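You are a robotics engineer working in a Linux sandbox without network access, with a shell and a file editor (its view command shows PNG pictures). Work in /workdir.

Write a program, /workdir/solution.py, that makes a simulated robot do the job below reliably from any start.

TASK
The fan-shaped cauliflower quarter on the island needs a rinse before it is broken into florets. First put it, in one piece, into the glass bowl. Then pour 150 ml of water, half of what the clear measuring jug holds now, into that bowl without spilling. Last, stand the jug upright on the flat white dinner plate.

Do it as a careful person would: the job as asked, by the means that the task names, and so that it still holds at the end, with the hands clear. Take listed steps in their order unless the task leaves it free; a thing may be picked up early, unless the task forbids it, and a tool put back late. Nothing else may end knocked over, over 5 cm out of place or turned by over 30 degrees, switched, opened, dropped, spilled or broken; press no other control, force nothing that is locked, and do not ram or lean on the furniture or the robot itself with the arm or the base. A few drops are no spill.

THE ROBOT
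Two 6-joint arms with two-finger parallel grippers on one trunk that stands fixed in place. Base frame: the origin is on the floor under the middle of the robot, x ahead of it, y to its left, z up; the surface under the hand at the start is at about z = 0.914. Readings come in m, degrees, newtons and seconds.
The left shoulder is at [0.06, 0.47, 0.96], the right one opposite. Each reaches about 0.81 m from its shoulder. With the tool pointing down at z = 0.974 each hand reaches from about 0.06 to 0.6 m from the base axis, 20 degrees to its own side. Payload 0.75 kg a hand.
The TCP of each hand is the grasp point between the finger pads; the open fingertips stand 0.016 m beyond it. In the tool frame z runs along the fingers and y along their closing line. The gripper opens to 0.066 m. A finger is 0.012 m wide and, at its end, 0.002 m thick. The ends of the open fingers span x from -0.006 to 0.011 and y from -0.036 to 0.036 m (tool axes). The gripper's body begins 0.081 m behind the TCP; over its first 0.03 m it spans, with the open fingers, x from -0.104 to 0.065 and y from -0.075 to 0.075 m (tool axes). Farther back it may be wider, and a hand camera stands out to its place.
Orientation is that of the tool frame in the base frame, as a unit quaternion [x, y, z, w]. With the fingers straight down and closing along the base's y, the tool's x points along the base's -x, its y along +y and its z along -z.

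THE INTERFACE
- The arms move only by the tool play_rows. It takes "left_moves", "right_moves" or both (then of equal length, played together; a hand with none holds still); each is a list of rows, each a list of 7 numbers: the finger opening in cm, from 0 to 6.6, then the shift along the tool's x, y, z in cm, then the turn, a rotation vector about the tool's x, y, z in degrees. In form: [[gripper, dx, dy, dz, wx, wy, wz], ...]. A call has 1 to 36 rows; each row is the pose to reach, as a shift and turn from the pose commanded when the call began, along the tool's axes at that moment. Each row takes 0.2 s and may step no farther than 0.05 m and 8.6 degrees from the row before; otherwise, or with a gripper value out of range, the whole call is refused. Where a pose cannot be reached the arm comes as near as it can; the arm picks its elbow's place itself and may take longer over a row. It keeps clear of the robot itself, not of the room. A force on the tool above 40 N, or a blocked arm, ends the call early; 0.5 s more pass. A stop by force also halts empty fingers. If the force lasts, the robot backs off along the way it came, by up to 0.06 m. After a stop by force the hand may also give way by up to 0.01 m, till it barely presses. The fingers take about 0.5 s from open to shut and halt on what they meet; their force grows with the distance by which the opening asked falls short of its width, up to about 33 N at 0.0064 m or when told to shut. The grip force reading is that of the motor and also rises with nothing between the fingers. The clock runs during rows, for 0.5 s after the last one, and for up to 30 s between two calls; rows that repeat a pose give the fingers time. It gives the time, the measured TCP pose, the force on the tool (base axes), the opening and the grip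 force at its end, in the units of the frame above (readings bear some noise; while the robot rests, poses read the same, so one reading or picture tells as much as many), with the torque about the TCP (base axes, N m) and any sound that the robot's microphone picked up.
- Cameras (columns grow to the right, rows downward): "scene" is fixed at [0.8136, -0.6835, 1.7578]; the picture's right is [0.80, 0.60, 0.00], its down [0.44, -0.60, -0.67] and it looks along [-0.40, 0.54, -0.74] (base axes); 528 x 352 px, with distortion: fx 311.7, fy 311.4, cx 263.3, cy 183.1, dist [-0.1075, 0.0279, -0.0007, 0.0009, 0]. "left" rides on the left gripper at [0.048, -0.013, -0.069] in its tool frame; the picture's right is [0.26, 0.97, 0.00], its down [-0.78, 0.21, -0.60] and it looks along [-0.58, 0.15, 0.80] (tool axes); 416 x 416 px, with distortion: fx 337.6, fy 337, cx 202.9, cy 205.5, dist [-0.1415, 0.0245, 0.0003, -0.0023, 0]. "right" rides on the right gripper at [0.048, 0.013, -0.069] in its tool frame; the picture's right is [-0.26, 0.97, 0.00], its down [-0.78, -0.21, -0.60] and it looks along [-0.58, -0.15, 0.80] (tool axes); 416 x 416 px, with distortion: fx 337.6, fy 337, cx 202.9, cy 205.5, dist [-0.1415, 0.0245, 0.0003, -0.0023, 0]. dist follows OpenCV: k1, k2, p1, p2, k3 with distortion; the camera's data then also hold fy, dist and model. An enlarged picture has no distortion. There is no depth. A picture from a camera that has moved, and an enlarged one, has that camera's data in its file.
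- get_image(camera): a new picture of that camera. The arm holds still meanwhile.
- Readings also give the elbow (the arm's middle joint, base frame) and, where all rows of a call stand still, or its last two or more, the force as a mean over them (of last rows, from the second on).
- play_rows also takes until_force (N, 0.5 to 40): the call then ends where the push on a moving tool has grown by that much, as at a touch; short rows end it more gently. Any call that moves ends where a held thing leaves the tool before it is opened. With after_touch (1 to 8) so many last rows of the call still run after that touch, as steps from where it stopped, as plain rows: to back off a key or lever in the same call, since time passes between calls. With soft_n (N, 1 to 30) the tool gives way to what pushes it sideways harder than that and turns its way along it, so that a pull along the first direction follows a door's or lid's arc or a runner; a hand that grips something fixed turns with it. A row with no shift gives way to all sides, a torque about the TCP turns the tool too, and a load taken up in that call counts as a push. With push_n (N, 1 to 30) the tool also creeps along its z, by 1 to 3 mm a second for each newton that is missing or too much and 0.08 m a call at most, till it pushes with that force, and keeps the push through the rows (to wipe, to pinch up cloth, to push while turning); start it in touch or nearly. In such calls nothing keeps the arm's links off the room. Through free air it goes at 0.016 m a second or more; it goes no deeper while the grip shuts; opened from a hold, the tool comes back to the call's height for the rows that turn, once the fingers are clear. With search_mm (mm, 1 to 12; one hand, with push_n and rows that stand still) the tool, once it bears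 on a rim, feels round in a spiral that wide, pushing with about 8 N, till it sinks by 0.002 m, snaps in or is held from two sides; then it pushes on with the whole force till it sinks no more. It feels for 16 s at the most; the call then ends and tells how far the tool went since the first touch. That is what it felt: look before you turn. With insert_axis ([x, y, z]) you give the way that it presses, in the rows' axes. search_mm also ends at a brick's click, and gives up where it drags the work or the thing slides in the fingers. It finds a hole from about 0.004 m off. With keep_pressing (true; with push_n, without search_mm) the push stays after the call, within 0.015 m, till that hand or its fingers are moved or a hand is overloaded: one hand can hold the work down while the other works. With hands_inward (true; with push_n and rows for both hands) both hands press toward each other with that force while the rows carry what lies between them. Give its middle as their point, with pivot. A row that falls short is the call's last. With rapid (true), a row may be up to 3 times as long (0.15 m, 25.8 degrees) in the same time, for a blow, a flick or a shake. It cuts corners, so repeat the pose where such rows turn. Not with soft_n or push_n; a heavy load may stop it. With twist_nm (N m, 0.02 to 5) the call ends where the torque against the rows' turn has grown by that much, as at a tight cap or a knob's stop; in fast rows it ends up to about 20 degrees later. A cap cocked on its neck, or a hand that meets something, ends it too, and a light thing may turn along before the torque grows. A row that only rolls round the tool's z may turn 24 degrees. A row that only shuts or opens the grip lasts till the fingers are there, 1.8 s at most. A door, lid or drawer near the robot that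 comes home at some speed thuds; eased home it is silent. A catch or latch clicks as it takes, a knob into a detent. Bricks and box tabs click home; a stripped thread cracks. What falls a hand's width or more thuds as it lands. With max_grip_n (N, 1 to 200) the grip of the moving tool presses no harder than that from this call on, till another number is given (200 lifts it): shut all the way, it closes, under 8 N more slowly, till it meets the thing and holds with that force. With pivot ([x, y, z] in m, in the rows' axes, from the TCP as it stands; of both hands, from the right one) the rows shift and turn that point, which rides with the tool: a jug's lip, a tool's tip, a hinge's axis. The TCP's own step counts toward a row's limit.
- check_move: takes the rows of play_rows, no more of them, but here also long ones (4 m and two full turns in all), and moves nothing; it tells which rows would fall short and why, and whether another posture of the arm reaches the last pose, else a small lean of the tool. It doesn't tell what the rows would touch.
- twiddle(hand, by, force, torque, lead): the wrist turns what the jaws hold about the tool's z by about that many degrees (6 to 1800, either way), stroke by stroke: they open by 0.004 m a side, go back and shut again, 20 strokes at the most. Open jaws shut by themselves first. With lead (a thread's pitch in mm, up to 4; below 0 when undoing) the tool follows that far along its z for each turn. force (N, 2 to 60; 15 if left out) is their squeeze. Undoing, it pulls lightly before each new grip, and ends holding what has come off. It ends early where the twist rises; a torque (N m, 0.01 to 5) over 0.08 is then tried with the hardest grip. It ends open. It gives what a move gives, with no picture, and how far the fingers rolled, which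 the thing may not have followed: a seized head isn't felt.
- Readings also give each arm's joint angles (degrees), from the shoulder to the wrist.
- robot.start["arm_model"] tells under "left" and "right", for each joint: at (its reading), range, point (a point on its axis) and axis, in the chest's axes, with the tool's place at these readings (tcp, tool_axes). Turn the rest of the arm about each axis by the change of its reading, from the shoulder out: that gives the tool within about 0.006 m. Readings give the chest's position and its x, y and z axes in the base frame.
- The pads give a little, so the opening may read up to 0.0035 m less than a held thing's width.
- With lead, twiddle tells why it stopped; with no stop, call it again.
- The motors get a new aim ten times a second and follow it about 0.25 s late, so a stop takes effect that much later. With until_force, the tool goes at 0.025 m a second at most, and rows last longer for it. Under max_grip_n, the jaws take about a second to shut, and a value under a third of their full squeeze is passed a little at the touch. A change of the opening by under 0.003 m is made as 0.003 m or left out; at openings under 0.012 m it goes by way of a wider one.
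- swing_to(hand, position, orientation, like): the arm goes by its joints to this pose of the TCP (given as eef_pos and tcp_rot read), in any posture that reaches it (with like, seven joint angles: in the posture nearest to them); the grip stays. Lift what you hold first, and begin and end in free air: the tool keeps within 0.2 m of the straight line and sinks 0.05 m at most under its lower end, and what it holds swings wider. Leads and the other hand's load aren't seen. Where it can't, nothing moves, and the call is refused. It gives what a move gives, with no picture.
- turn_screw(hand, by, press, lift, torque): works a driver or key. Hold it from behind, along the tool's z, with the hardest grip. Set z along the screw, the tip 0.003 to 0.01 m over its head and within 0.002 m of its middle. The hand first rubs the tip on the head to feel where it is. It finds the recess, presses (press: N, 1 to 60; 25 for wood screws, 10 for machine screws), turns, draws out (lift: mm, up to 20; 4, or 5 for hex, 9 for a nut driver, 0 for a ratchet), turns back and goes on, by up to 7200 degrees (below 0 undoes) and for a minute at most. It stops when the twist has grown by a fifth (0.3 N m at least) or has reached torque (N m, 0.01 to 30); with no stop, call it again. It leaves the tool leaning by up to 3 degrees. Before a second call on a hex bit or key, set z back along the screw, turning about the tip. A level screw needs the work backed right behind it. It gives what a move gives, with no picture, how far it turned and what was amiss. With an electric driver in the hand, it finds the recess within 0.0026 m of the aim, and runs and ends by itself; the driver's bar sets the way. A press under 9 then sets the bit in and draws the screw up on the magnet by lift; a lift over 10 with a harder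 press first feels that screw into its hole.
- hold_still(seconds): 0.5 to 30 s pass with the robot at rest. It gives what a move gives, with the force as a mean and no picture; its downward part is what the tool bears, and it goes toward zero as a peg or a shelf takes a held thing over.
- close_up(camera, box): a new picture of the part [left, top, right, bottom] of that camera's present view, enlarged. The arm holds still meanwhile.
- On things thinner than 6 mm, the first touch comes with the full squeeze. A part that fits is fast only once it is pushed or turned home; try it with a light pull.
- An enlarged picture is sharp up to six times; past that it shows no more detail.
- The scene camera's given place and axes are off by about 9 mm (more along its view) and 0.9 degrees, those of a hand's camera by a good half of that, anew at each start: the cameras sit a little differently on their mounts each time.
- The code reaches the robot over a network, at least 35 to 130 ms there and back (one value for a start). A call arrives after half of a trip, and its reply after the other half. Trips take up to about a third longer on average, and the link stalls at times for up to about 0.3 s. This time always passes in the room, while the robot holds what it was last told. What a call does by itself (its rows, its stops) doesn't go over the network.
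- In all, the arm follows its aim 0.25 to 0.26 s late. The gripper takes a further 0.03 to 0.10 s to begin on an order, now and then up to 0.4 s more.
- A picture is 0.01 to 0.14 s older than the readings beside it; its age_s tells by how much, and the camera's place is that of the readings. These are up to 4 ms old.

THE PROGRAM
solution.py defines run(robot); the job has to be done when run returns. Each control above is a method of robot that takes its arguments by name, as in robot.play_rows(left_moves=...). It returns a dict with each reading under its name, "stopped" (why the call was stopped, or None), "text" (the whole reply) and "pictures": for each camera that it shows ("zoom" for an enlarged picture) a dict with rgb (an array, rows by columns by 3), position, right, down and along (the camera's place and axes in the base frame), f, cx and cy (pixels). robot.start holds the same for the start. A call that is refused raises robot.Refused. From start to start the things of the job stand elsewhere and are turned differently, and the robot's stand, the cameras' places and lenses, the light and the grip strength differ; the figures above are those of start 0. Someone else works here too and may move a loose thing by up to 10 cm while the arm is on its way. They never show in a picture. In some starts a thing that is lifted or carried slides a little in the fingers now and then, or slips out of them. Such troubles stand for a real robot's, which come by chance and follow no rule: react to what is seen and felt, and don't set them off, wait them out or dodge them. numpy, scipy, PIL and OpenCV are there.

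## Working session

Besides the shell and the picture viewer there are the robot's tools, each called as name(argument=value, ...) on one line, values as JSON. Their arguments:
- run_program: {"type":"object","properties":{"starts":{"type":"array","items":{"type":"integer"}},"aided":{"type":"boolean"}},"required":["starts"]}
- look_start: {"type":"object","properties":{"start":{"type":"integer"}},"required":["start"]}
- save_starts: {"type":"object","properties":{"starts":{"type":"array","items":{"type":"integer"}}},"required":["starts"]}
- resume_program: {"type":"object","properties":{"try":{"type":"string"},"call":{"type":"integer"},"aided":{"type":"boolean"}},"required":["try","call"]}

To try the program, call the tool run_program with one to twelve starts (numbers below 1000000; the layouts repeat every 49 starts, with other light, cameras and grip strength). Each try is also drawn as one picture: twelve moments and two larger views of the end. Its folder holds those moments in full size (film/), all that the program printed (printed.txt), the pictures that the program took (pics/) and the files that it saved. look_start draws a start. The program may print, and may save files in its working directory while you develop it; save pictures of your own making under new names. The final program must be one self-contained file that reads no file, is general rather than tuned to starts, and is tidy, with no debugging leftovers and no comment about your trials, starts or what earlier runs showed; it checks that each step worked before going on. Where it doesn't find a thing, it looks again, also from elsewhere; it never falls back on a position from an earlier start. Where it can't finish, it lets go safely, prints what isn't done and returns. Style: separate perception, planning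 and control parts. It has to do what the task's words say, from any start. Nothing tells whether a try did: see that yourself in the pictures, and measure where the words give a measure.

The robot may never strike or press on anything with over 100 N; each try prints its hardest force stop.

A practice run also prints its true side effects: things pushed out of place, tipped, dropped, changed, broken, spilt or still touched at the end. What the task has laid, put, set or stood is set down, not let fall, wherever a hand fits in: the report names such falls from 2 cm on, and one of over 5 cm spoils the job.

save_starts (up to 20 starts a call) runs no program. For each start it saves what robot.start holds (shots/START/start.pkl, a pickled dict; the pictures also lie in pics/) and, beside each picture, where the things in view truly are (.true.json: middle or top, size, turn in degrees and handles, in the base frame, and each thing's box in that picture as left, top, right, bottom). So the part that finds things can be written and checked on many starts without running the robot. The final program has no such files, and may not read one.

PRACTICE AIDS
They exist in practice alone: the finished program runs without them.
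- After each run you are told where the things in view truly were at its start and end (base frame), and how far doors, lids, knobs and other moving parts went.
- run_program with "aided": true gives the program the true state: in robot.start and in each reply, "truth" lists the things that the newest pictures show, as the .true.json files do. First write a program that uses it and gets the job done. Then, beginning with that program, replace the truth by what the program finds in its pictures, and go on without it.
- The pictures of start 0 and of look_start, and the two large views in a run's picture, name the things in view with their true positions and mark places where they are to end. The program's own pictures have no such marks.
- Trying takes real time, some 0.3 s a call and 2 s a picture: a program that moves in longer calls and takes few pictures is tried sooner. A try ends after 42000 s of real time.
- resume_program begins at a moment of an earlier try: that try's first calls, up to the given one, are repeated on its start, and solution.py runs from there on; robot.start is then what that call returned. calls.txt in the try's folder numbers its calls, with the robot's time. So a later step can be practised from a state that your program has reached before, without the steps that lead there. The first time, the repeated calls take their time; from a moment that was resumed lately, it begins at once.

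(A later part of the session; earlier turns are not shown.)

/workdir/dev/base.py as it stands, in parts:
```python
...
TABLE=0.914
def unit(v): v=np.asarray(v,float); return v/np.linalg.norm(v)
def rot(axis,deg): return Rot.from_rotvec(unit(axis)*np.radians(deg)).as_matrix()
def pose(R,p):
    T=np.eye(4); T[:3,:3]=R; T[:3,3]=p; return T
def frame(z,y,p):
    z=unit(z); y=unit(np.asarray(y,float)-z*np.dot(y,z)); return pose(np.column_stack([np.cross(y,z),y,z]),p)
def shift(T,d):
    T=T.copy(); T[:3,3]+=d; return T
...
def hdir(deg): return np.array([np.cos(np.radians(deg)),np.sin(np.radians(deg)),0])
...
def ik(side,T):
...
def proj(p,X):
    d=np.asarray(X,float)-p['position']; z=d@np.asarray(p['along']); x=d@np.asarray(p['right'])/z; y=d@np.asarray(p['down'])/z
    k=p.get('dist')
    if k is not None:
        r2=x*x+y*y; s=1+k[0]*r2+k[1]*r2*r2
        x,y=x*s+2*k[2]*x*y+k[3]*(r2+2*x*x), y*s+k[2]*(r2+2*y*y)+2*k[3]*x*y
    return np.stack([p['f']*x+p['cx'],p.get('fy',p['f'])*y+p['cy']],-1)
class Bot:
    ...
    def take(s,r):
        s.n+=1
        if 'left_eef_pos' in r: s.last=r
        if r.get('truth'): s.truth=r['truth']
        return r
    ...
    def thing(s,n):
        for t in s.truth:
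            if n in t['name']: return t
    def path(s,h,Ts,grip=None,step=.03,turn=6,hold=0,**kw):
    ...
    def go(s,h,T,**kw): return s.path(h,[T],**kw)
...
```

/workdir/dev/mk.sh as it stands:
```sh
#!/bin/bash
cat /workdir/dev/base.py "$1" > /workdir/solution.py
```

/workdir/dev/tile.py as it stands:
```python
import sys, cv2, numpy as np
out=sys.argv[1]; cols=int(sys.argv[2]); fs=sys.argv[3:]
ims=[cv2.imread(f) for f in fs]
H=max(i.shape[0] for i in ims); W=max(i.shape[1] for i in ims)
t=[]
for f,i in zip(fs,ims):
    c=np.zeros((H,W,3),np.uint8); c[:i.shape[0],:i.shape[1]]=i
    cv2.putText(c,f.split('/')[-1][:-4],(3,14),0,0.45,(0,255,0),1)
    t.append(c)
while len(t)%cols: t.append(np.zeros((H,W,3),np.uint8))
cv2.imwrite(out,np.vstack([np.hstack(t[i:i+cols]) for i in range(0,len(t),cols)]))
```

View /workdir/view/a.png

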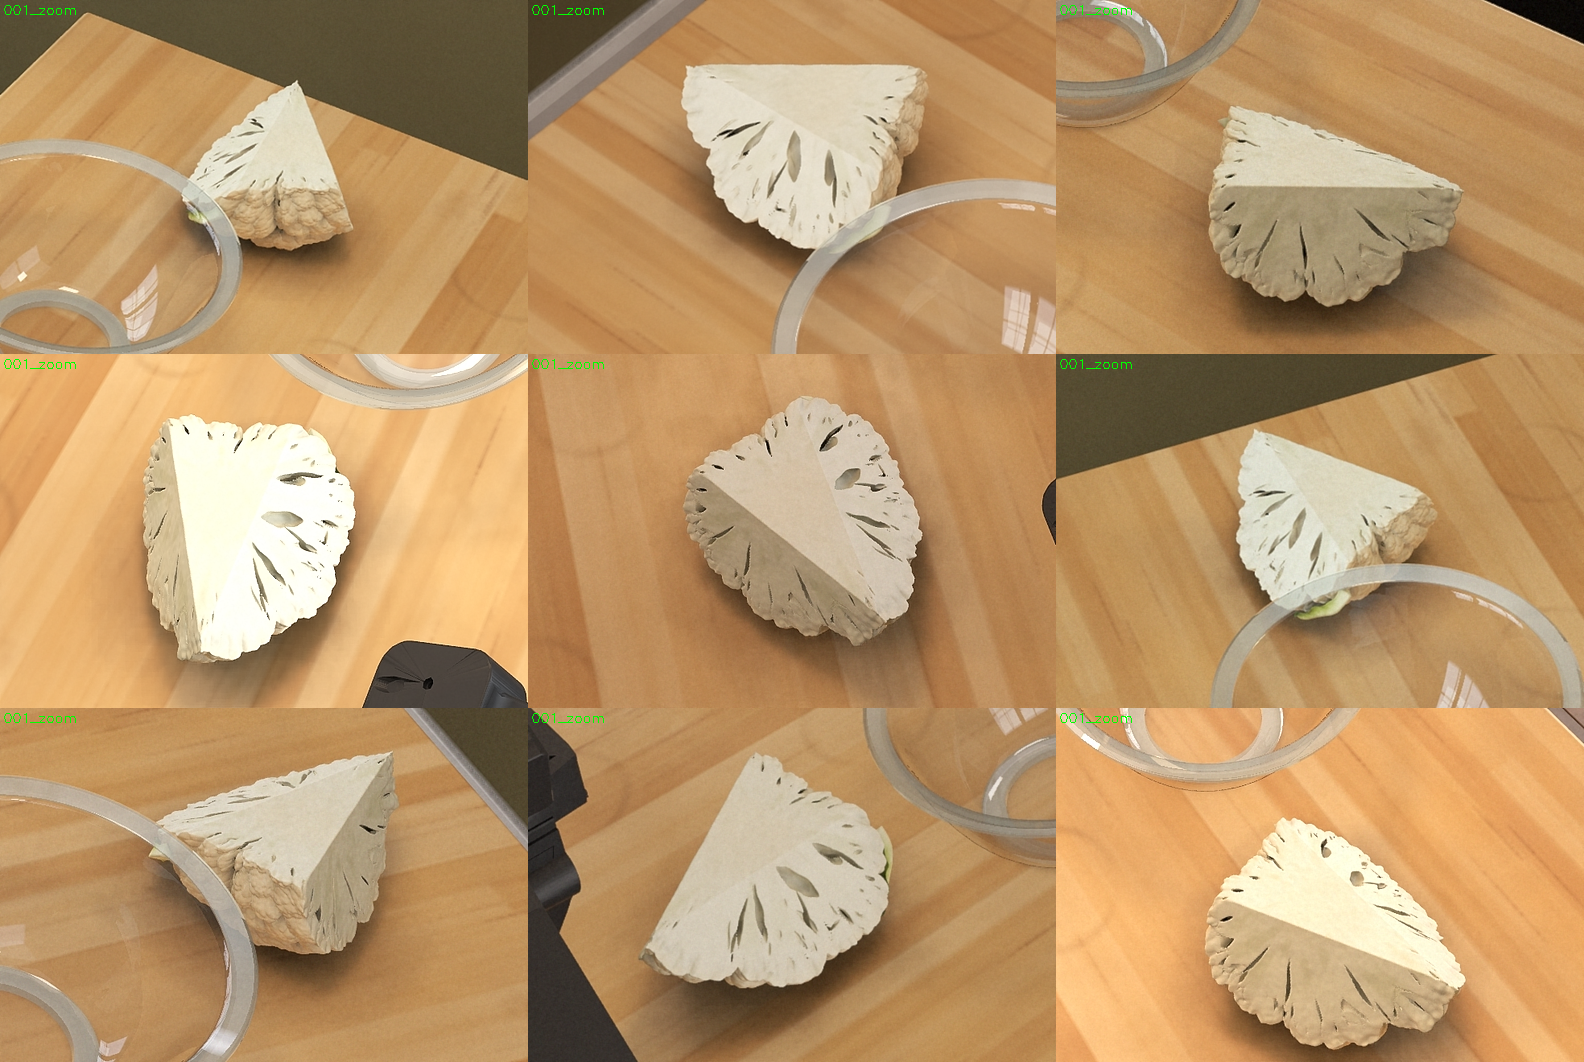

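View /workdir/view/b.png

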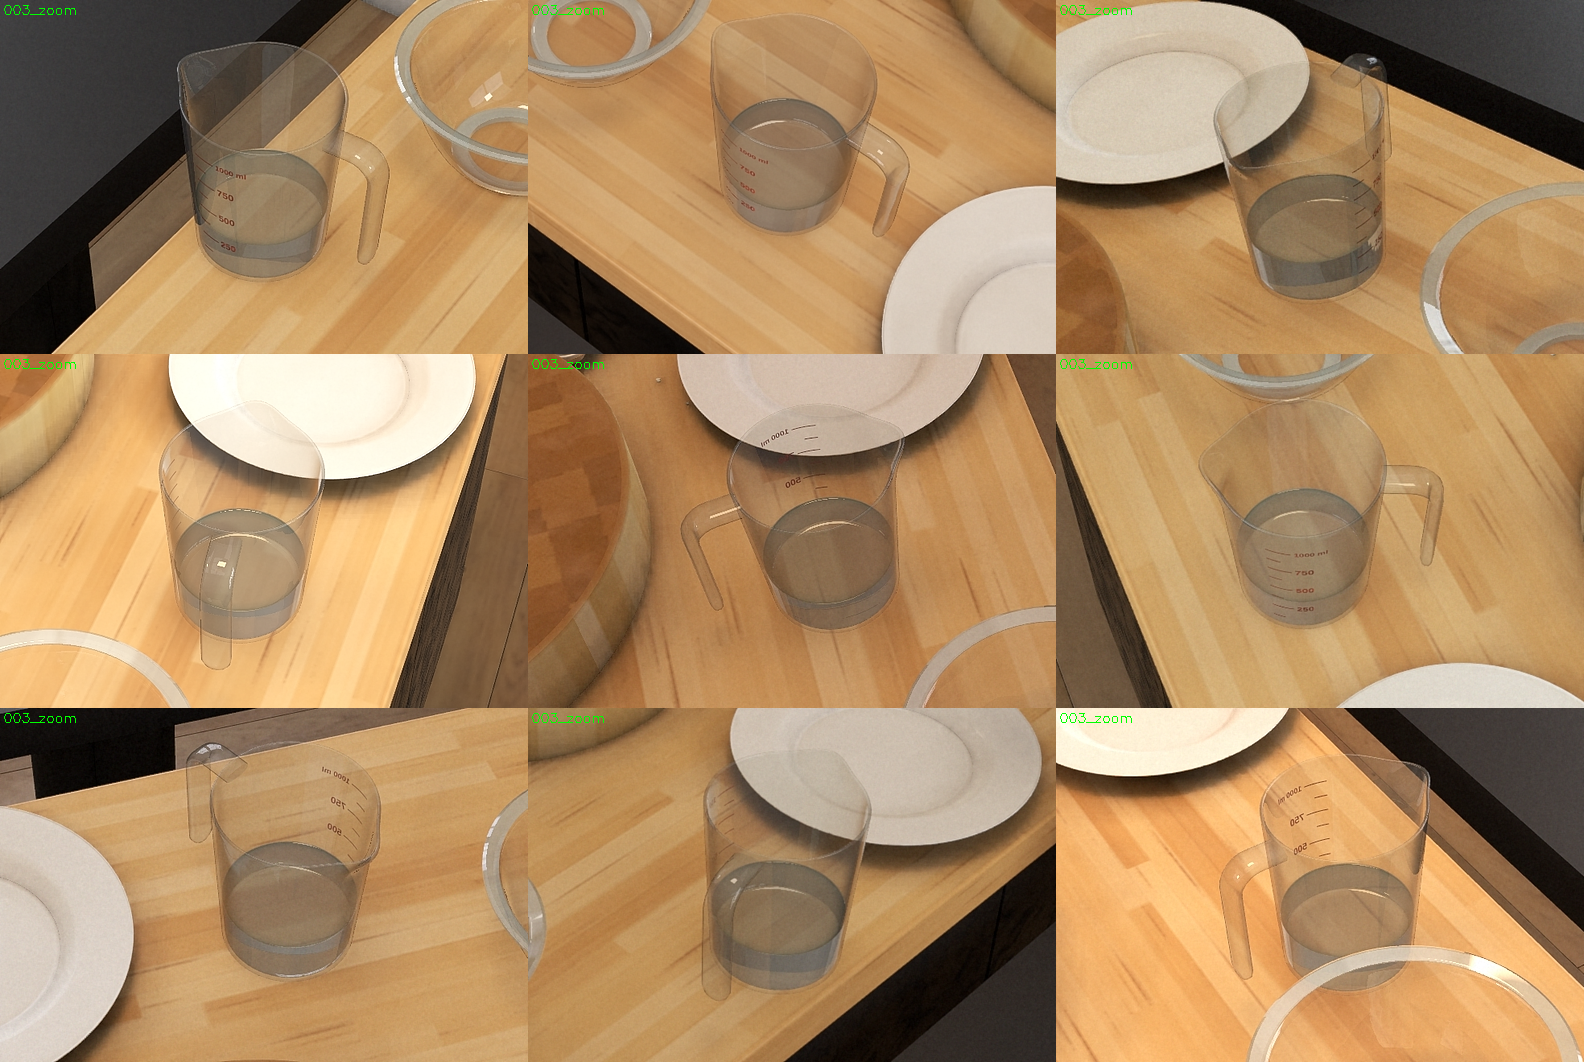

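```bash
cd /workdir; cat > dev/e3.py <<'E'
def run(robot):
    b=Bot(robot); h='left'
    json.dump(b.truth,open('truth.json','w'))
    q=np.array(b.thing('quarter')['centre']); c=q+[-.008,.01,-.025]
    camp=np.array([0.048,-0.013,-0.069]); d=unit([-0.58,0.15,0.80])
    azs=[-50,-30,-10,10,30,45] if q[0]>.55 else [-50,-70,-90,-105,-120]
    for k,yaw in enumerate(azs):
        R=rot(Z,yaw-10)@rot([0,1,0],180-42)
        T=pose(R,c-R@(camp+0.24*d))
        if not ik(h,T): print('no ik',yaw); continue
        if k==0: b.go(h,shift(T,[0,0,.1]),step=.045,turn=8)
        r=b.go(h,T,step=.03,turn=8)
        b.take(robot.close_up(camera=h,box=[85,85,325,325]))
E
dev/mk.sh dev/e3.py
```

```text
(no output)
```

run_program(starts=[24,3], aided=true)

```text
start 24: the program ran to its end; ended at 11 s after 13 calls; force stops 0; side effects: none; picture: runs/008_start24/film.png
truly, at the start (base frame, m): cored cauliflower quarter middle [0.606, 0.431, 0.976], turned -90.0 degrees; glass bowl middle [0.645, 0.253, 0.961], turned -178.0 degrees; measuring jug middle [0.54, 0.022, 0.986], turned -151.0 degrees; dinner plate middle [0.51, -0.22, 0.926], turned -90.0 degrees
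truly, at the end (base frame, m): cored cauliflower quarter middle [0.606, 0.431, 0.976], turned -90.0 degrees; glass bowl middle [0.645, 0.253, 0.961], turned -178.0 degrees; measuring jug middle [0.54, 0.022, 0.986], turned -151.0 degrees; dinner plate middle [0.51, -0.22, 0.926], turned -90.0 degrees; cauliflower leaf middle [0.569, 0.385, 0.943], turned -90.0 degrees; cauliflower floret middle [0.587, 0.397, 0.954], turned -90.0 degrees; cauliflower floret middle [0.569, 0.416, 0.943], turned -90.0 degrees; cauliflower floret middle [0.565, 0.456, 0.947], turned -90.0 degrees; cauliflower floret middle [0.635, 0.413, 0.968], turned -90.0 degrees; cauliflower floret middle [0.625, 0.429, 0.942], turned -90.0 degrees; cauliflower floret middle [0.58, 0.481, 0.968], turned -90.0 degrees; cauliflower floret middle [0.61, 0.466, 0.947], turned -90.0 degrees

start 3: the program ran to its end; ended at 9 s after 11 calls; force stops 0; side effects: none; picture: runs/008_start3/film.png
truly, at the start (base frame, m): cored cauliflower quarter middle [0.456, 0.281, 0.976], turned -90.0 degrees; glass bowl middle [0.409, 0.115, 0.961], turned -90.0 degrees; measuring jug middle [0.354, -0.115, 0.986], turned -64.0 degrees; dinner plate middle [0.36, -0.37, 0.926], turned -90.0 degrees; cauliflower floret middle [0.43, 0.331, 0.968], turned -90.0 degrees; cauliflower floret middle [0.415, 0.306, 0.947], turned -90.0 degrees; cauliflower floret middle [0.419, 0.266, 0.943], turned -90.0 degrees; cauliflower floret middle [0.437, 0.247, 0.954], turned -90.0 degrees; cauliflower floret middle [0.475, 0.279, 0.942], turned -90.0 degrees; cauliflower floret middle [0.485, 0.263, 0.968], turned -90.0 degrees
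truly, at the end (base frame, m): cored cauliflower quarter middle [0.456, 0.281, 0.976], turned -90.0 degrees; glass bowl middle [0.409, 0.115, 0.961], turned -90.0 degrees; measuring jug middle [0.354, -0.115, 0.986], turned -64.0 degrees; dinner plate middle [0.36, -0.37, 0.926], turned -90.0 degrees; cauliflower floret middle [0.43, 0.331, 0.968], turned -90.0 degrees; cauliflower floret middle [0.46, 0.316, 0.947], turned -90.0 degrees; cauliflower floret middle [0.475, 0.279, 0.942], turned -90.0 degrees; cauliflower floret middle [0.415, 0.306, 0.947], turned -90.0 degrees; cauliflower floret middle [0.485, 0.263, 0.968], turned -90.0 degrees; cauliflower floret middle [0.419, 0.266, 0.943], turned -90.0 degrees; cauliflower floret middle [0.437, 0.247, 0.954], turned -90.0 degrees; white bowl middle [0.91, 0.3, 0.959], turned -90.0 degrees
```

```bash
cd /workdir; python3 dev/tile.py view/a.png 4 runs/008_start{24,3}/pics/*_zoom.png
```

```text
(no output)
```

View /workdir/view/a.png

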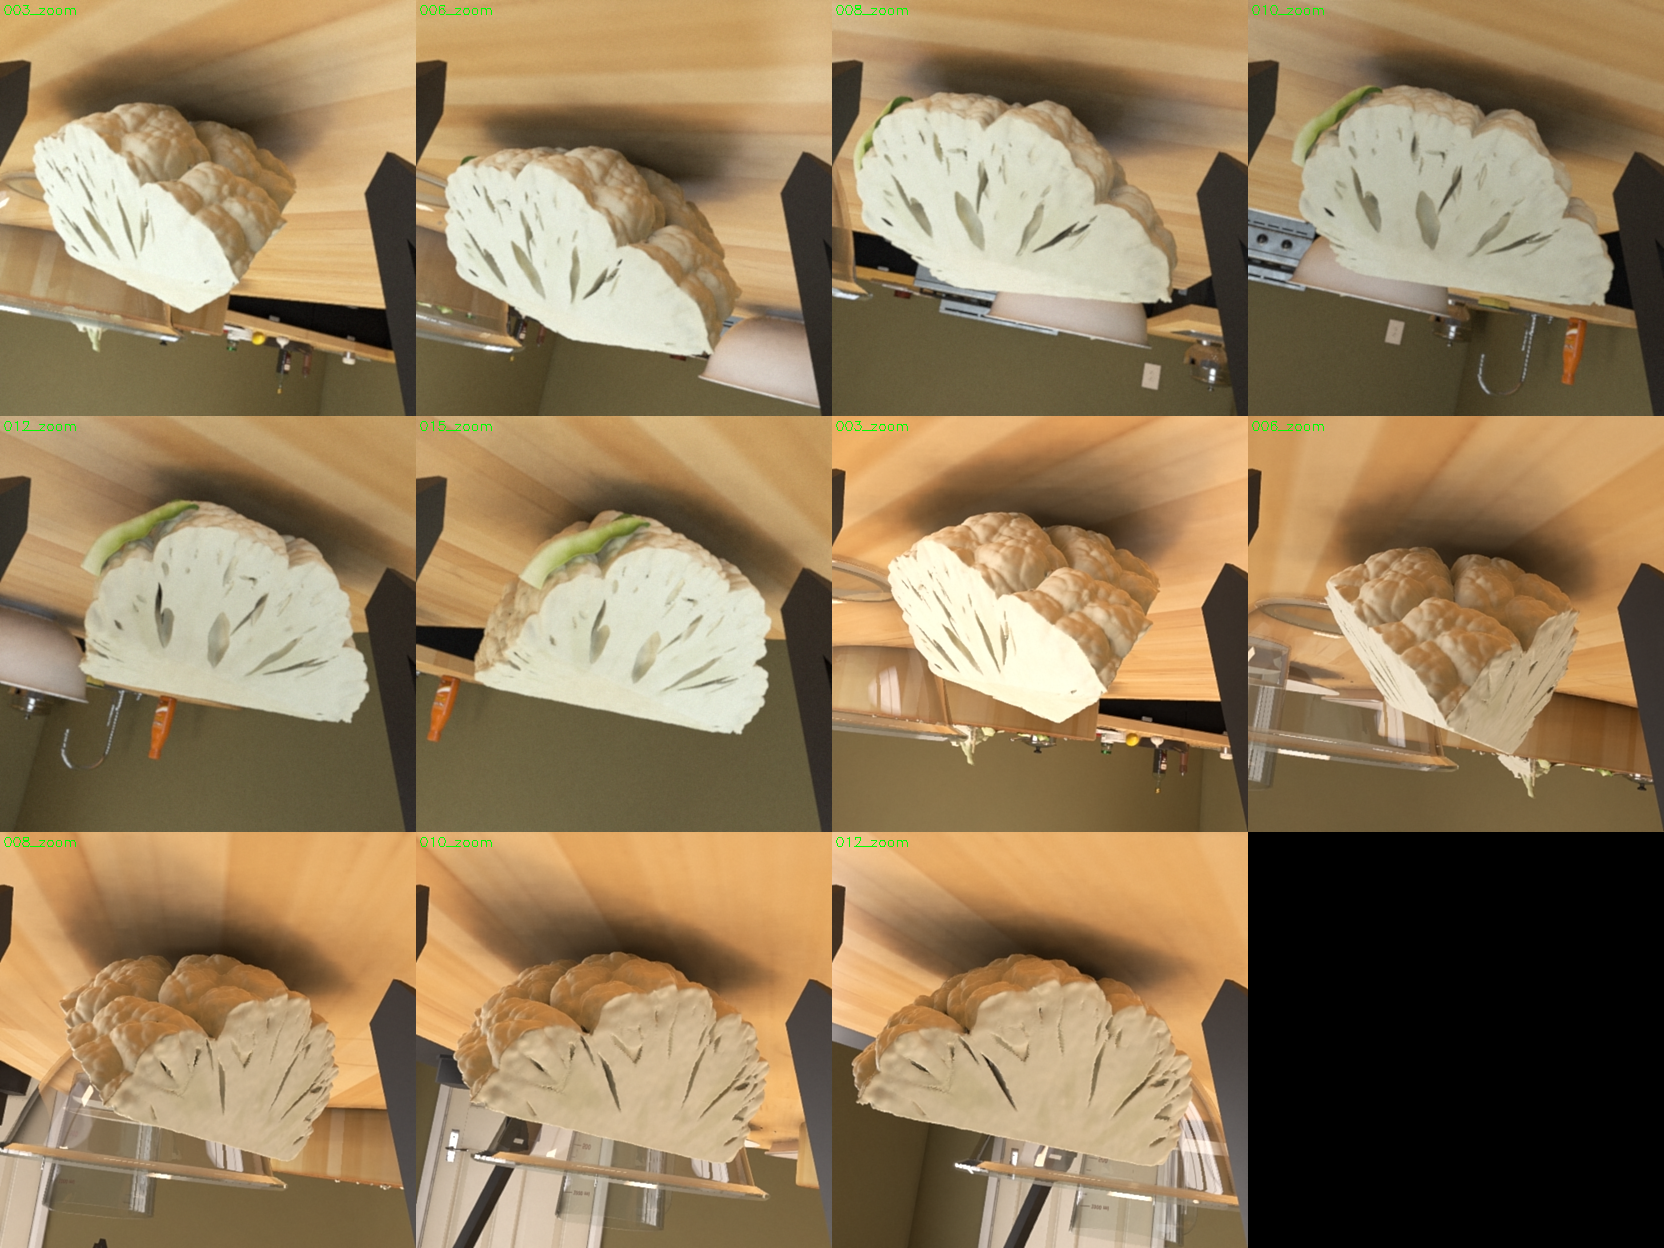

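```bash
cd /workdir; cat > dev/recon.py <<'E'
import sys; sys.path.insert(0,'dev')
from base import *
import glob
from scipy import ndimage as ni
def load(f):
    p=json.load(open(f[:-4]+'.json')); p={k:(np.array(v) if isinstance(v,list) else v) for k,v in p.items()}; p['rgb']=cv2.imread(f)[:,:,::-1].copy(); return p
def snap(im,poly,w=7):
    P=np.array(poly,float); P=np.vstack([P,P[:1]]); d=np.r_[0,np.cumsum(np.linalg.norm(np.diff(P,axis=0),axis=1))]
    s=np.arange(0,d[-1],2); C=np.c_[np.interp(s,d,P[:,0]),np.interp(s,d,P[:,1])]; C=ni.gaussian_filter1d(C,2,axis=0,mode='wrap')
    t=np.roll(C,-2,0)-np.roll(C,2,0); t/=np.linalg.norm(t,axis=1)[:,None]; n=np.c_[t[:,1],-t[:,0]]
    o=np.arange(-w,w+1); G=C[:,None]+o[None,:,None]*n[:,None]
    lab=cv2.GaussianBlur(cv2.cvtColor(im,cv2.COLOR_RGB2LAB).astype(np.float32),(0,0),1)
    S=cv2.remap(lab,G[...,0].astype(np.float32),G[...,1].astype(np.float32),1); E=np.sqrt(np.linalg.norm(np.gradient(S,axis=1)*[1,2,2],axis=2))-0.06*abs(o)
    A=E[0].copy(); B=[]
    pen=0.25*(o[:,None]-o[None])**2
    for e in E[1:]:
        M=A[None]-pen; B.append(M.argmax(1)); A=M.max(1)+e
    k=[A.argmax()]
    for b in B[::-1]: k.append(b[k[-1]])
    return G[np.arange(len(G)),k[::-1]]
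W={('24','003',0,0):[(35,140),(48,130),(80,118),(110,108),(130,103),(160,105),(180,112),(192,122),(225,123),(255,140),(285,168),(296,186),(284,205),(285,222),(265,250),(238,288),(215,302),(192,312),(140,290),(100,270),(72,250),(60,225),(45,200),(36,160)],
('24','006',416,0):[(445,185),(460,168),(480,152),(530,148),(560,152),(600,147),(630,158),(660,175),(700,205),(722,240),(727,270),(740,295),(730,325),(712,355),(650,348),(560,335),(500,305),(460,275),(448,235)],
('24','008',832,0):[(857,185),(870,150),(900,115),(935,95),(980,95),(1010,106),(1045,100),(1085,120),(1115,160),(1120,183),(1150,205),(1172,235),(1176,265),(1170,300),(1080,302),(990,292),(920,270),(880,250),(862,220)],
('24','010',1248,0):[(1302,185),(1315,150),(1345,112),(1380,90),(1410,86),(1450,94),(1485,112),(1515,110),(1550,135),(1570,175),(1570,200),(1600,225),(1612,265),(1604,303),(1500,300),(1410,292),(1360,277),(1315,245),(1303,215)],
('24','012',0,416):[(82,672),(86,625),(100,585),(130,555),(165,520),(195,502),(230,506),(265,520),(285,537),(320,550),(345,585),(355,620),(353,645),(367,670),(362,705),(348,722),(280,712),(180,698),(100,683)],
('24','015',416,416):[(476,678),(482,645),(505,605),(530,580),(560,540),(590,518),(615,511),(650,520),(685,535),(720,555),(750,582),(768,615),(764,650),(766,690),(755,715),(738,734),(650,715),(560,697)],
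('3','003',832,416):[(889,565),(905,548),(940,532),(975,516),(1010,513),(1040,522),(1050,532),(1085,526),(1120,540),(1150,570),(1160,592),(1148,608),(1150,625),(1125,660),(1104,692),(1085,712),(1060,722),(1000,705),(945,680),(922,645),(900,615)],
('3','006',1248,416):[(1328,585),(1350,565),(1385,550),(1420,548),(1445,560),(1452,568),(1480,556),(1520,565),(1555,590),(1577,612),(1570,645),(1555,685),(1535,725),(1512,754),(1480,742),(1440,722),(1395,700),(1360,650)],
('3','008',0,832):[(62,1000),(85,980),(115,962),(155,956),(175,965),(205,955),(245,962),(280,985),(305,992),(325,1025),(338,1060),(332,1095),(315,1135),(292,1161),(230,1147),(160,1130),(120,1118),(100,1095),(75,1060),(67,1025)],
('3','010',416,832):[(455,1058),(472,1030),(480,1005),(510,980),(550,966),(575,966),(610,953),(650,958),(690,980),(715,1005),(745,1028),(767,1070),(760,1110),(748,1145),(732,1163),(650,1145),(560,1125),(485,1105),(465,1088)],
('3','012',832,832):[(853,1075),(865,1050),(890,1025),(920,1008),(945,985),(980,965),(1020,954),(1060,963),(1100,980),(1135,1005),(1165,1030),(1188,1065),(1192,1105),(1178,1145),(1162,1165),(1080,1150),(980,1130),(900,1113),(860,1102)]}
views=[]
def org(run): return np.array([t for t in json.load(open(run+'/truth.json')) if 'quarter' in t['name']][0]['centre'])*[1,1,0]+[0,0,TABLE]
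for (s,k,ox,oy),poly in W.items():
    run=f'runs/008_start{s}'; p=load(f'{run}/pics/{k}_zoom.png'); p['position']=p['position']-org(run)
    views.append((p,snap(p['rgb'],np.array(poly)-[ox,oy]),'w'))
for s in [6,8,16,29,48]:
    run=f'runs/007_start{s}'; p=load(f'{run}/pics/001_zoom.png'); p['position']=p['position']-org(run)
    im=cv2.GaussianBlur(p['rgb'],(0,0),.8).astype(float); m=(im[...,2]/(im[...,0]+1)>0.62)&(im[...,0]>70)
    m=ni.binary_opening(ni.binary_fill_holes(m),iterations=2); L,n=ni.label(m); m=L==L[177,264]
    c=max(cv2.findContours(m.astype(np.uint8),0,1)[0],key=len)[:,0]
    views.append((p,snap(p['rgb'],c[::4],4),'s'))
pickle.dump(views,open('dev/views.pkl','wb'))
from scipy.optimize import least_squares
ang=np.linspace(0,2*np.pi,40,endpoint=False); D=np.c_[np.cos(ang),np.sin(ang)]
H=[(c@D.T).max(0) for p,c,k in views]
def cam(p,x):
    R=Rot.from_rotvec(x[3:]).as_matrix(); q=dict(p); q['position']=p['position']+x[:3]
    for a in('right','down','along'): q[a]=R@p[a]
    return q
N=90; i=np.arange(N)+.5; ph=np.arccos(1-2*i/N); th=np.pi*(1+5**.5)*i
X=np.c_[np.cos(th)*np.sin(ph),np.sin(th)*np.sin(ph),np.cos(ph)]*[.055,.06,.038]+[-.008,.008,.042]
C=np.zeros((len(views),6))
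def resv(X,j,x):
    p=views[j][0]; mm=np.linalg.norm(p['position'])/p['f']*1000
    return ((proj(cam(p,x),X)@D.T).max(0)-H[j])*mm
def box(X): return np.r_[X.min(0)-[-.068,-.054,0],X.max(0)-[.055,.080,.079]]*1000*2
for it in range(12):
    for j in range(len(views)):
        sg=np.array([.008]*3+[.04]*3) if views[j][2]=='w' else np.array([.009]*3+[.012]*3)
        C[j]=least_squares(lambda x:np.r_[resv(X,j,x),x/sg*1.5],C[j],loss='soft_l1').x
    X0=X.copy()
    X=least_squares(lambda v:np.concatenate([resv(v.reshape(-1,3),j,C[j]) for j in range(len(views))]+[box(v.reshape(-1,3)),(v-X0.ravel())*100]),X.ravel(),max_nfev=6,loss='soft_l1',x_scale=.001).x.reshape(-1,3)
    print(it,np.round([np.std(resv(X,j,C[j])) for j in range(len(views))],1),box(X).round(0)/2) if it%4==3 else 0
print(np.round(np.c_[C[:,:3]*1000,np.degrees(C[:,3:])],1))
pickle.dump((X,[(cam(v[0],c),v[1],v[2]) for v,c in zip(views,C)]),open('dev/recon.pkl','wb'))
E
time python3 dev/recon.py
```

```text
3 [1.4 1.1 0.8 1.2 1.  1.7 1.4 1.1 0.9 0.8 1.5 3.2 1.3 1.9 2.4 3.5] [ 3.5  5.  -0.  -5.5 -7.5 -3. ]
7 [0.7 0.8 0.6 1.  0.6 0.9 0.8 0.7 0.5 0.6 0.8 2.1 0.9 1.2 1.4 2.5] [ 4.5  5.  -0.  -4.  -7.5 -3. ]
11 [0.6 0.8 0.5 0.8 0.5 0.8 0.6 0.5 0.5 0.5 0.6 1.4 0.7 0.9 1.  1.8] [ 5.5  4.5 -0.  -3.5 -7.5 -2.5]
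[[ 1.160e+01 -6.900e+00 -2.800e+00 -2.500e+00  4.100e+00  1.800e+00]
 [ 2.190e+01 -4.800e+00 -2.450e+01 -9.200e+00  4.000e-01  5.000e-01]
 [ 2.230e+01 -5.200e+00 -8.000e+00 -9.800e+00  8.000e-01  3.000e+00]
 [ 2.290e+01  2.100e+00  2.600e+00 -8.900e+00 -7.000e-01  9.000e-01]
 [ 2.410e+01 -3.900e+00  2.000e-01 -5.900e+00 -2.700e+00  2.900e+00]
 [ 1.550e+01  9.400e+00  5.600e+00 -4.700e+00 -2.000e+00  2.000e-01]
 [ 1.660e+01 -7.800e+00 -2.600e+00 -3.000e-01 -2.000e-01 -1.200e+00]
 [ 8.400e+00 -1.230e+01 -3.400e+00 -1.100e+00  2.300e+00 -3.000e-01]
 [ 1.400e+00 -1.820e+01 -9.400e+00 -9.000e-01 -3.000e-01 -4.000e-01]
 [-9.000e-01 -2.270e+01 -1.020e+01 -1.600e+00 -3.400e+00 -1.700e+00]
 [-1.130e+01 -2.210e+01 -1.950e+01 -4.700e+00 -2.600e+00 -8.000e-01]
 [-4.310e+01 -7.000e+00 -7.330e+01 -1.900e+00 -0.000e+00 -1.200e+00]
 [ 9.200e+00 -2.360e+01 -7.520e+01 -4.000e-01 -0.000e+00 -1.000e-01]
 [ 1.100e+01 -1.480e+01 -7.700e+01 -4.000e-01 -1.000e-01 -1.200e+00]
 [ 7.330e+01 -2.450e+01 -1.003e+02 -1.600e+00  2.000e-01  2.000e-01]
 [-2.600e+00 -2.460e+01 -7.320e+01 -1.200e+00  1.300e+00 -1.200e+00]]
real	0m10.442s
user	0m15.949s
sys	0m0.132s
```

```bash
cd /workdir; cat > dev/recon2.py <<'E'
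import sys; sys.path.insert(0,'dev')
from base import *
from scipy.optimize import least_squares
np.set_printoptions(suppress=True,linewidth=150)
views=pickle.load(open('dev/views.pkl','rb'))
ang=np.linspace(0,2*np.pi,48,endpoint=False); D=np.c_[np.cos(ang),np.sin(ang)]
H=[(c@D.T).max(0) for p,c,k in views]
def cam(p,x):
    R=Rot.from_rotvec(x[3:]).as_matrix(); q=dict(p); q['position']=p['position']+x[:3]
    for a in('right','down','along'): q[a]=R@p[a]
    return q
X=pickle.load(open('dev/recon.pkl','rb'))[0]; X=(X-[-.008,.008,0])*1.08+[-.008,.010,0]; N=len(X); V=len(views)
C=np.zeros((V,6))
def resv(X,j,x):
    p=views[j][0]; mm=np.linalg.norm(p['position'])/p['f']*1000
    return ((proj(cam(p,x),X)@D.T).max(0)-H[j])*mm
def box(X): return np.r_[X.min(0)-[-.068,-.054,0],X.max(0)-[.055,.080,.079]]*1000
SG=np.array([[.008]*3+[.04]*3 if v[2]=='w' else [.009]*3+[.012]*3 for v in views])
for j in range(V): C[j]=least_squares(lambda x:np.r_[resv(X,j,x),x/SG[j]*3],C[j]).x
def F(v):
    X=v[:3*N].reshape(-1,3); C=v[3*N:].reshape(-1,6)
    return np.concatenate([resv(X,j,C[j]) for j in range(V)]+[box(X)*2,(C/SG).ravel()*1.5])
v=np.r_[X.ravel(),C.ravel()]; lam=np.r_[np.full(3*N,300.),np.full(6*V,10.)]
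for it in range(25):
    f=F(v); J=np.array([(F(v+1e-5*e)-f)/1e-5 for e in np.eye(len(v))]).T
    w=np.ones(len(f)); w[:48*V]=1/np.sqrt(1+f[:48*V]**2)
    v=v-np.linalg.solve(J.T@(J*w[:,None])+np.diag(lam**2),J.T@(w*f))
X=v[:3*N].reshape(-1,3); C=v[3*N:].reshape(-1,6)
print(np.round([np.std(resv(X,j,C[j])) for j in range(V)],1),box(X).round(0))
print(np.round(np.c_[C[:,:3]*1000,np.degrees(C[:,3:])],1))
VV=[(cam(v[0],c),v[1],v[2]) for v,c in zip(views,C)]
pickle.dump((X,VV),open('dev/recon2.pkl','wb'))
g=np.mgrid[-.08:.07:.0015,-.07:.095:.0015,0:.09:.0015]; P=g.reshape(3,-1).T
sd=[]
from scipy import ndimage as ni
for p,c,k in VV:
    m=np.zeros(p['rgb'].shape[:2],np.uint8); cv2.fillPoly(m,[np.round(c).astype(np.int32)],1)
    d=(ni.distance_transform_edt(1-m)-ni.distance_transform_edt(m))*np.linalg.norm(p['position'])/p['f']
    u=proj(p,P); sd.append(ni.map_coordinates(d,[u[:,1],u[:,0]],order=1,mode='nearest').astype(np.float32))
S=np.max(sd,0).reshape(g.shape[1:])-.0007
np.savez('dev/hull.npz',S=S,g=g)
print('vol',(S<0).sum()*.15**3,'com',P[S.ravel()<0].mean(0))
t=[]
for z in np.arange(.006,.08,.007):
    im=((S[:,:,int(round(z/.0015))]<0)*200).astype(np.uint8); im=cv2.cvtColor(cv2.resize(im,None,fx=3,fy=3),8)
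    for a in np.arange(-.08,.1,.02):
        cv2.line(im,(0,int((a+.08)*2000)),(400,int((a+.08)*2000)),(0,0,255) if abs(a)<1e-6 else (90,60,0)); cv2.line(im,(int((a+.07)*2000),0),(int((a+.07)*2000),400),(0,0,255) if abs(a)<1e-6 else (90,60,0))
    cv2.putText(im,f'z={z:.3f}',(3,14),0,.5,(0,255,0)); t.append(im)
t.append(t[0]*0)
cv2.imwrite('view/a.png',np.vstack([np.hstack(t[i:i+4]) for i in (0,4,8)]))
E
time python3 dev/recon2.py
```

```text
[0.3 0.3 0.3 0.6 0.2 0.5 0.4 0.4 0.2 0.4 0.6 0.3 0.4 0.5 0.7 1.4] [ 0.  0. -0.  0. -0. -0.]
[[ -2.    6.2   0.6  -0.3   1.8   1.5]
 [ -4.    5.2   2.4  -0.5   1.3   1.4]
 [ -6.3   2.1   3.4  -1.    0.1   1.5]
 [ -7.7  -3.8   6.   -1.5  -0.8   0.4]
 [ -5.2 -11.2   2.6  -1.1  -1.4   0.8]
 [ -3.9  -8.    2.3  -0.9  -1.9   0.3]
 [  1.7   4.5   1.8   1.8  -1.9  -1.1]
 [  0.4   2.5  -0.9   0.3  -0.5  -0.4]
 [  0.6   3.2  -2.6  -0.1  -1.3  -0.8]
 [  4.2   1.5   1.9   0.6  -2.   -1.6]
 [  2.   -0.7  -1.4  -0.3  -1.3  -1.3]
 [ -3.1  -1.7  -5.3  -0.    0.   -0.2]
 [ -8.7  -0.5   5.6  -0.4   0.7  -0.1]
 [  2.5   2.2   1.5  -0.1  -0.3  -0.3]
 [  8.  -11.5 -12.   -0.3   0.4  -0.4]
 [ -1.3  -6.5  -1.7  -0.1   0.    0.3]]
vol 511.38337499999994 com [-0.0095623   0.00852755  0.03904745]
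real	0m5.715s
user	0m8.939s
sys	0m0.165s
```

View /workdir/view/a.png

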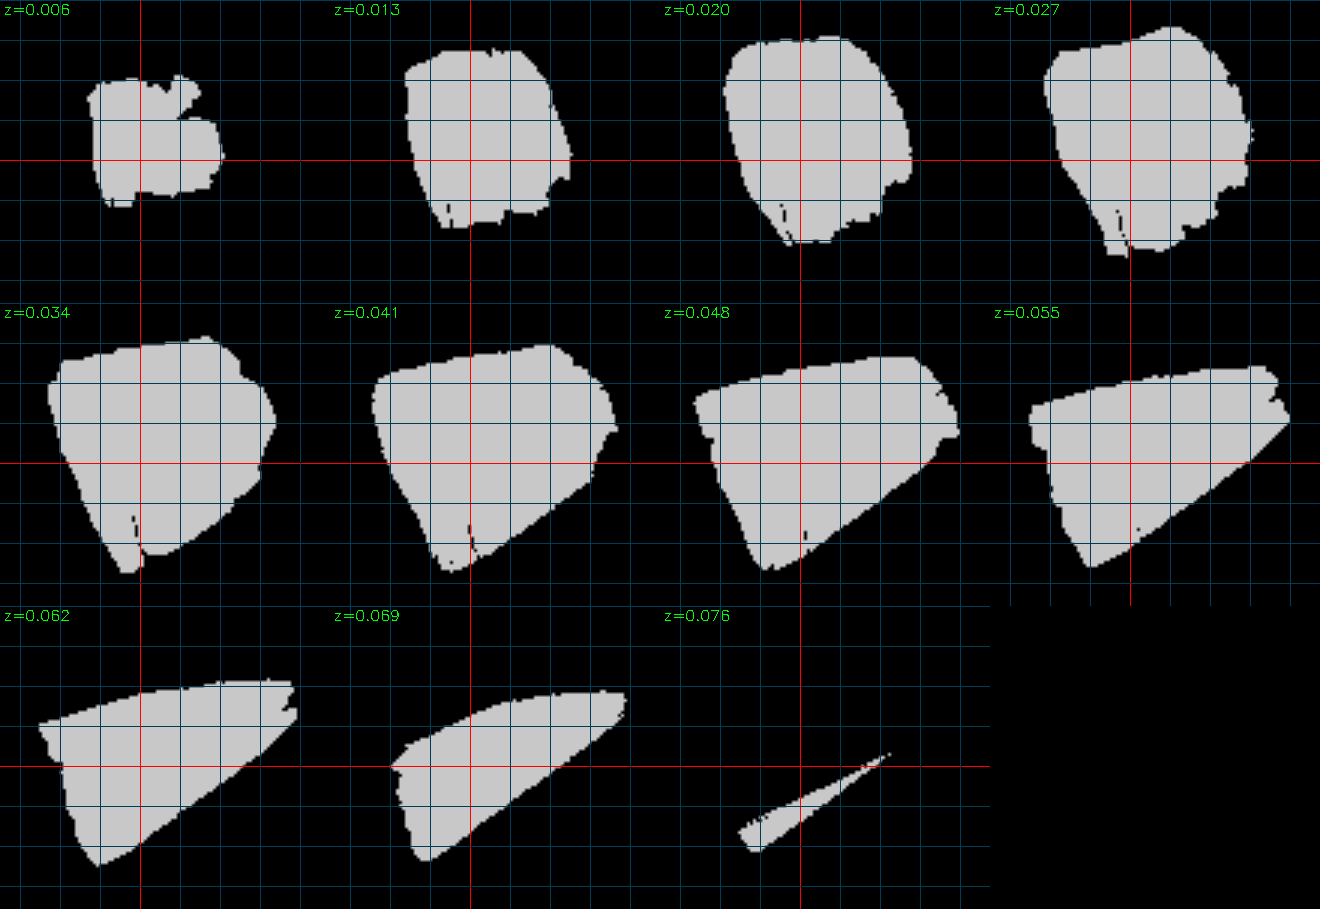

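```bash
cd /workdir; cat > dev/gsearch.py <<'E'
import sys; sys.path.insert(0,'dev')
from base import *
from scipy import ndimage as ni
np.set_printoptions(suppress=True,linewidth=170,precision=3)
d=np.load('dev/hull.npz'); S=d['S']; g=d['g']
M=ni.binary_closing(np.pad(S<0,3),iterations=2)[3:-3,3:-3,3:-3]
Sm=ni.gaussian_filter(np.pad(M,10).astype(float),2.5); G=np.stack(np.gradient(Sm),-1)[10:-10,10:-10,10:-10]
B=M&~ni.binary_erosion(M); P=np.moveaxis(g,0,-1)[B]; Nn=-G[B]; Nn/=np.linalg.norm(Nn,axis=1)[:,None]
np.savez('dev/surf.npz',P=P,N=Nn)
com=np.array([-.0096,.0085,.039])
if __name__=='__main__':
    # planes
    rng=np.random.default_rng(0); left=np.ones(len(P),bool)
    for k in range(3):
        best=max((left&(abs((P-P[i])@Nn[i])<.0012)&(Nn@Nn[i]>.95) for i in rng.choice(np.where(left)[0],200)),key=np.sum)
        c=P[best].mean(0); n=np.linalg.svd(P[best]-c,full_matrices=False)[2][2]; n*=np.sign(n[2]); print('plane',best.sum(),n,c,n@c); left&=~best
    # antipodal pairs
    res=[]
    I=rng.choice(len(P),3000,replace=False)
    for i in I:
        v=P-P[i]; L=np.linalg.norm(v,axis=1)+1e-9; v=v/L[:,None]
        a=np.maximum(np.degrees(np.arccos(np.clip(-v@Nn[i],-1,1))),np.degrees(np.arccos(np.clip((v*Nn).sum(1),-1,1))))
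        for W in (.05,.058):
            aa=np.where((L<W)&(L>.015),a,99); j=aa.argmin()
            m=(P[i]+P[j])/2
            if aa[j]<30: res.append(np.r_[aa[j],L[j],m,v[j]*np.sign(v[j][2]),np.cross(com-m,[0,0,-1])@v[j],np.linalg.norm((com-m)[:2])])
    res=np.array(res); res=res[np.argsort(res[:,0])]; out=[]
    for r in res:
        if all(np.linalg.norm(r[2:5]-o[2:5])>.008 or abs(r[5:8]@o[5:8])<.95 for o in out): out.append(r)
    print(np.array(out[:25]))
E
python3 dev/gsearch.py
```

```text
plane 1714 [-0.181 -0.093  0.979] [-0.007  0.003  0.072] 0.07148154377695297
plane 1307 [0.702 0.517 0.49 ] [0.02  0.027 0.057] 0.05567251584508342
plane 1187 [-0.756 -0.132  0.641] [-0.045  0.005  0.051] 0.06587263052734664
[[16.985  0.034 -0.027  0.067  0.056 -0.662 -0.353  0.662  0.044  0.06 ]
 [18.133  0.058 -0.028  0.031  0.042 -0.    -0.181  0.983  0.003  0.029]
 [19.819  0.047 -0.022  0.051  0.052 -0.032 -0.382  0.924  0.006  0.045]
 [20.348  0.036 -0.024  0.067  0.058 -0.373 -0.415  0.83   0.028  0.06 ]
 [20.564  0.058  0.031 -0.007  0.05  -0.518 -0.052  0.854 -0.01   0.043]
 [20.697  0.033 -0.03   0.067  0.053 -0.857 -0.316  0.406  0.057  0.062]
 [21.904  0.052 -0.022  0.044  0.049 -0.057 -0.458  0.887  0.007  0.037]
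 [22.162  0.044 -0.042  0.021  0.026 -0.514 -0.24   0.823  0.014  0.034]
 [22.251  0.058 -0.021  0.036  0.044 -0.026 -0.416  0.909 -0.005  0.03 ]
 [22.729  0.046 -0.023  0.057  0.053  0.259 -0.227  0.939 -0.009  0.05 ]
 [23.136  0.053 -0.015  0.048  0.05   0.141 -0.338  0.93  -0.004  0.04 ]
 [23.387  0.044 -0.03   0.052  0.052 -0.    -0.377  0.926  0.008  0.048]
 [23.446  0.05  -0.039  0.013  0.026 -0.454 -0.273  0.848 -0.01   0.03 ]
 [23.574  0.049 -0.024  0.051  0.051 -0.339 -0.493  0.801 -0.022  0.045]
 [23.731  0.039 -0.028  0.058  0.051 -0.659 -0.426  0.62  -0.041  0.053]
 [23.932  0.04  -0.024  0.059  0.056 -0.338 -0.451  0.826  0.023  0.052]
 [23.97   0.054 -0.029  0.039  0.046  0.112 -0.364  0.925 -0.004  0.036]
 [24.792  0.058  0.036 -0.015  0.052 -0.468 -0.416  0.78  -0.03   0.051]
 [25.156  0.058 -0.028 -0.014  0.026 -0.391 -0.13   0.911  0.006  0.029]
 [25.192  0.058 -0.003  0.033  0.029  0.595  0.207  0.776  0.013  0.026]
 [25.197  0.037 -0.025  0.063  0.057  0.    -0.447  0.894 -0.007  0.056]
 [25.886  0.049 -0.024  0.048  0.05  -0.607 -0.546  0.577 -0.032  0.043]
 [26.149  0.053  0.025 -0.008  0.053 -0.226  0.424  0.877  0.011  0.038]
 [26.285  0.049 -0.026  0.055  0.055  0.552 -0.092  0.829  0.024  0.05 ]
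 [26.506  0.057 -0.034  0.003  0.027 -0.367 -0.262  0.892 -0.004  0.024]]
```

```bash
cd /workdir; cat > dev/gsearch2.py <<'E'
import sys; sys.path.insert(0,'dev')
from base import *
np.set_printoptions(suppress=True,linewidth=170,precision=3)
d=np.load('dev/surf.npz'); P=d['P']; N=d['N']
keep=(P[:,1]>.005); P=P[keep]; N=N[keep]
com=np.array([-.0096,.0085,.039])
rng=np.random.default_rng(1)
def ev(T):
    L=(P-T[:3,3])@T[:3,:3]
    m=(abs(L[:,0])<.006+np.clip(.016-L[:,2],0,.08)*.1)&(L[:,2]<.016)
    if m.sum()<20: return None
    L=L[m]; n=N[m]@T[:3,:3]; hi,lo=L[:,1].max(),L[:,1].min()
    if hi>.032 or lo<-.032: return None
    a=L[:,1]>hi-.0012; b=L[:,1]<lo+.0012
    pa,pb=L[a].mean(0),L[b].mean(0); na,nb=unit(n[a].mean(0)),unit(n[b].mean(0)); v=unit(pa-pb)
    ang=np.degrees(np.arccos(min(v@na,-v@nb)))
    return ang,hi-lo,np.degrees(np.arccos(v[1]))
def clear(T):
    B=np.array([[x,y,-.081] for x in(-.104,.065) for y in (-.075,.075)]+[[x,y,.016] for x in(-.006,.011) for y in(-.036,.036)])
    return (B@T[:3,:3].T+T[:3,3])[:,2].min()
def mk(x):
    az,el,roll=x[:3]; a=hdir(az)*np.cos(np.radians(el))-Z*np.sin(np.radians(el)); y=rot(a,roll)@hdir(az+90)
    return frame(a,y,x[3:6])
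E=[(rng.normal(size=3)*.002,rng.normal(size=3)*2) for _ in range(14)]
def score(x):
    T=mk(x)
    if clear(T)<.008: return 99
    s=[]
    for dp,dr in E:
        r=ev(pose(Rot.from_rotvec(dr,degrees=True).as_matrix()@T[:3,:3],T[:3,3]+dp)); s.append(60 if r is None else min(60,r[0]+.15*r[2]))
    return np.mean(s)
if __name__=='__main__':
  for el in (20,30,40,50,60,75):
    C=[]
    for i in range(9000):
        x=np.r_[rng.uniform(-180,60),el,rng.uniform(-90,90),rng.normal([-.027,.058,.055],.008)]
        T=mk(x)
        if clear(T)<.008: continue
        r=ev(T)
        if r and r[0]<38: C.append((r[0],x))
    C=sorted([(score(x),x) for _,x in sorted(C,key=lambda c:c[0])[:100]],key=lambda c:c[0])[:4]
    for s,x in C:
        for k in range(150):
            y=x+rng.normal(size=6)*[5,0,5,.0015,.0015,.0015]; t=score(y)
            if t<s: s,x=t,y
        print(round(s,1),x,np.array(ev(mk(x))),mk(x)[:3,1],round(clear(mk(x)),3))
E
time python3 dev/gsearch2.py
```

```text
22.5 [-98.102  20.     84.337  -0.025   0.067   0.06 ] [21.261  0.048  0.219] [ 0.05  -0.351  0.935] 0.011
22.7 [-59.89   20.    -81.855  -0.03    0.064   0.059] [21.134  0.048  0.649] [-0.047  0.364 -0.93 ] 0.008
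22.9 [-84.681  20.     87.043  -0.027   0.068   0.054] [20.936  0.047  1.999] [ 0.083 -0.335  0.938] 0.008
22.7 [-62.225  20.    -82.182  -0.03    0.064   0.06 ] [20.665  0.048  2.239] [-0.038  0.363 -0.931] 0.01
22.7 [-105.696   30.     -78.198   -0.022    0.077    0.067] [22.466  0.039  1.699] [ 0.329  0.416 -0.848] 0.026
21.6 [-184.633   30.      63.733   -0.031    0.074    0.054] [22.204  0.038  3.341] [-0.483 -0.405  0.777] 0.011
23.4 [-103.164   30.     -87.377   -0.023    0.066    0.057] [22.023  0.049  0.434] [ 0.158  0.476 -0.865] 0.017
23.1 [-114.329   30.      86.552   -0.02     0.063    0.06 ] [21.571  0.051  1.033] [-0.151 -0.48   0.864] 0.021
22.3 [-169.994   40.      72.347   -0.028    0.071    0.06 ] [19.545  0.039  6.063] [-0.551 -0.405  0.73 ] 0.021
22.3 [-169.404   40.      73.023   -0.035    0.069    0.058] [19.545  0.039  5.96 ] [-0.551 -0.4    0.733] 0.019
22.6 [-161.086   40.      77.343   -0.024    0.07     0.069] [21.74   0.039  5.532] [-0.522 -0.411  0.747] 0.03
23.8 [-146.102   40.     -94.642   -0.035    0.069    0.049] [21.085  0.039  2.788] [ 0.487  0.424 -0.764] 0.01
22.9 [-158.825   50.      83.277   -0.031    0.071    0.063] [20.244  0.037  1.356] [-0.667 -0.384  0.638] 0.027
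23.3 [-160.379   50.      82.201   -0.035    0.07     0.06 ] [22.061  0.036  3.714] [-0.669 -0.383  0.637] 0.024
23.4 [-162.471   50.      81.592   -0.025    0.07     0.066] [21.89   0.038  7.021] [-0.679 -0.368  0.636] 0.03
23.6 [-142.084   50.     -83.767   -0.025    0.075    0.062] [20.799  0.037  1.848] [ 0.667  0.382 -0.639] 0.026
30.3 [-145.785   60.      84.597   -0.021    0.056    0.061] [29.308  0.051  3.845] [-0.66  -0.563  0.498] 0.029
32.4 [-171.073   60.      81.898   -0.031    0.074    0.05 ] [32.204  0.037 15.99 ] [-0.825 -0.272  0.495] 0.018
30.5 [-147.368   60.     -94.881   -0.02     0.059    0.068] [30.476  0.048  1.102] [ 0.681  0.537 -0.498] 0.036
32.3 [-0.529 60.    88.851 -0.033  0.063  0.068] [30.892  0.047  2.135] [0.866 0.012 0.5  ] 0.036
32.1 [-122.33    75.     -49.999   -0.031    0.074    0.066] [31.038  0.039  4.808] [ 0.939  0.281 -0.198] 0.042
30.7 [-143.387   75.     -72.185   -0.021    0.076    0.066] [30.449  0.037  3.581] [ 0.921  0.303 -0.246] 0.041
35.1 [-77.172  75.     -6.51   -0.029   0.071   0.066] [35.07   0.042  0.812] [ 0.944  0.327 -0.029] 0.047
33.7 [-171.551   75.      69.919   -0.02     0.061    0.068] [32.489  0.047  1.361] [-0.847 -0.473  0.243] 0.043
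real	0m15.354s
user	0m15.476s
sys	0m0.032s
```

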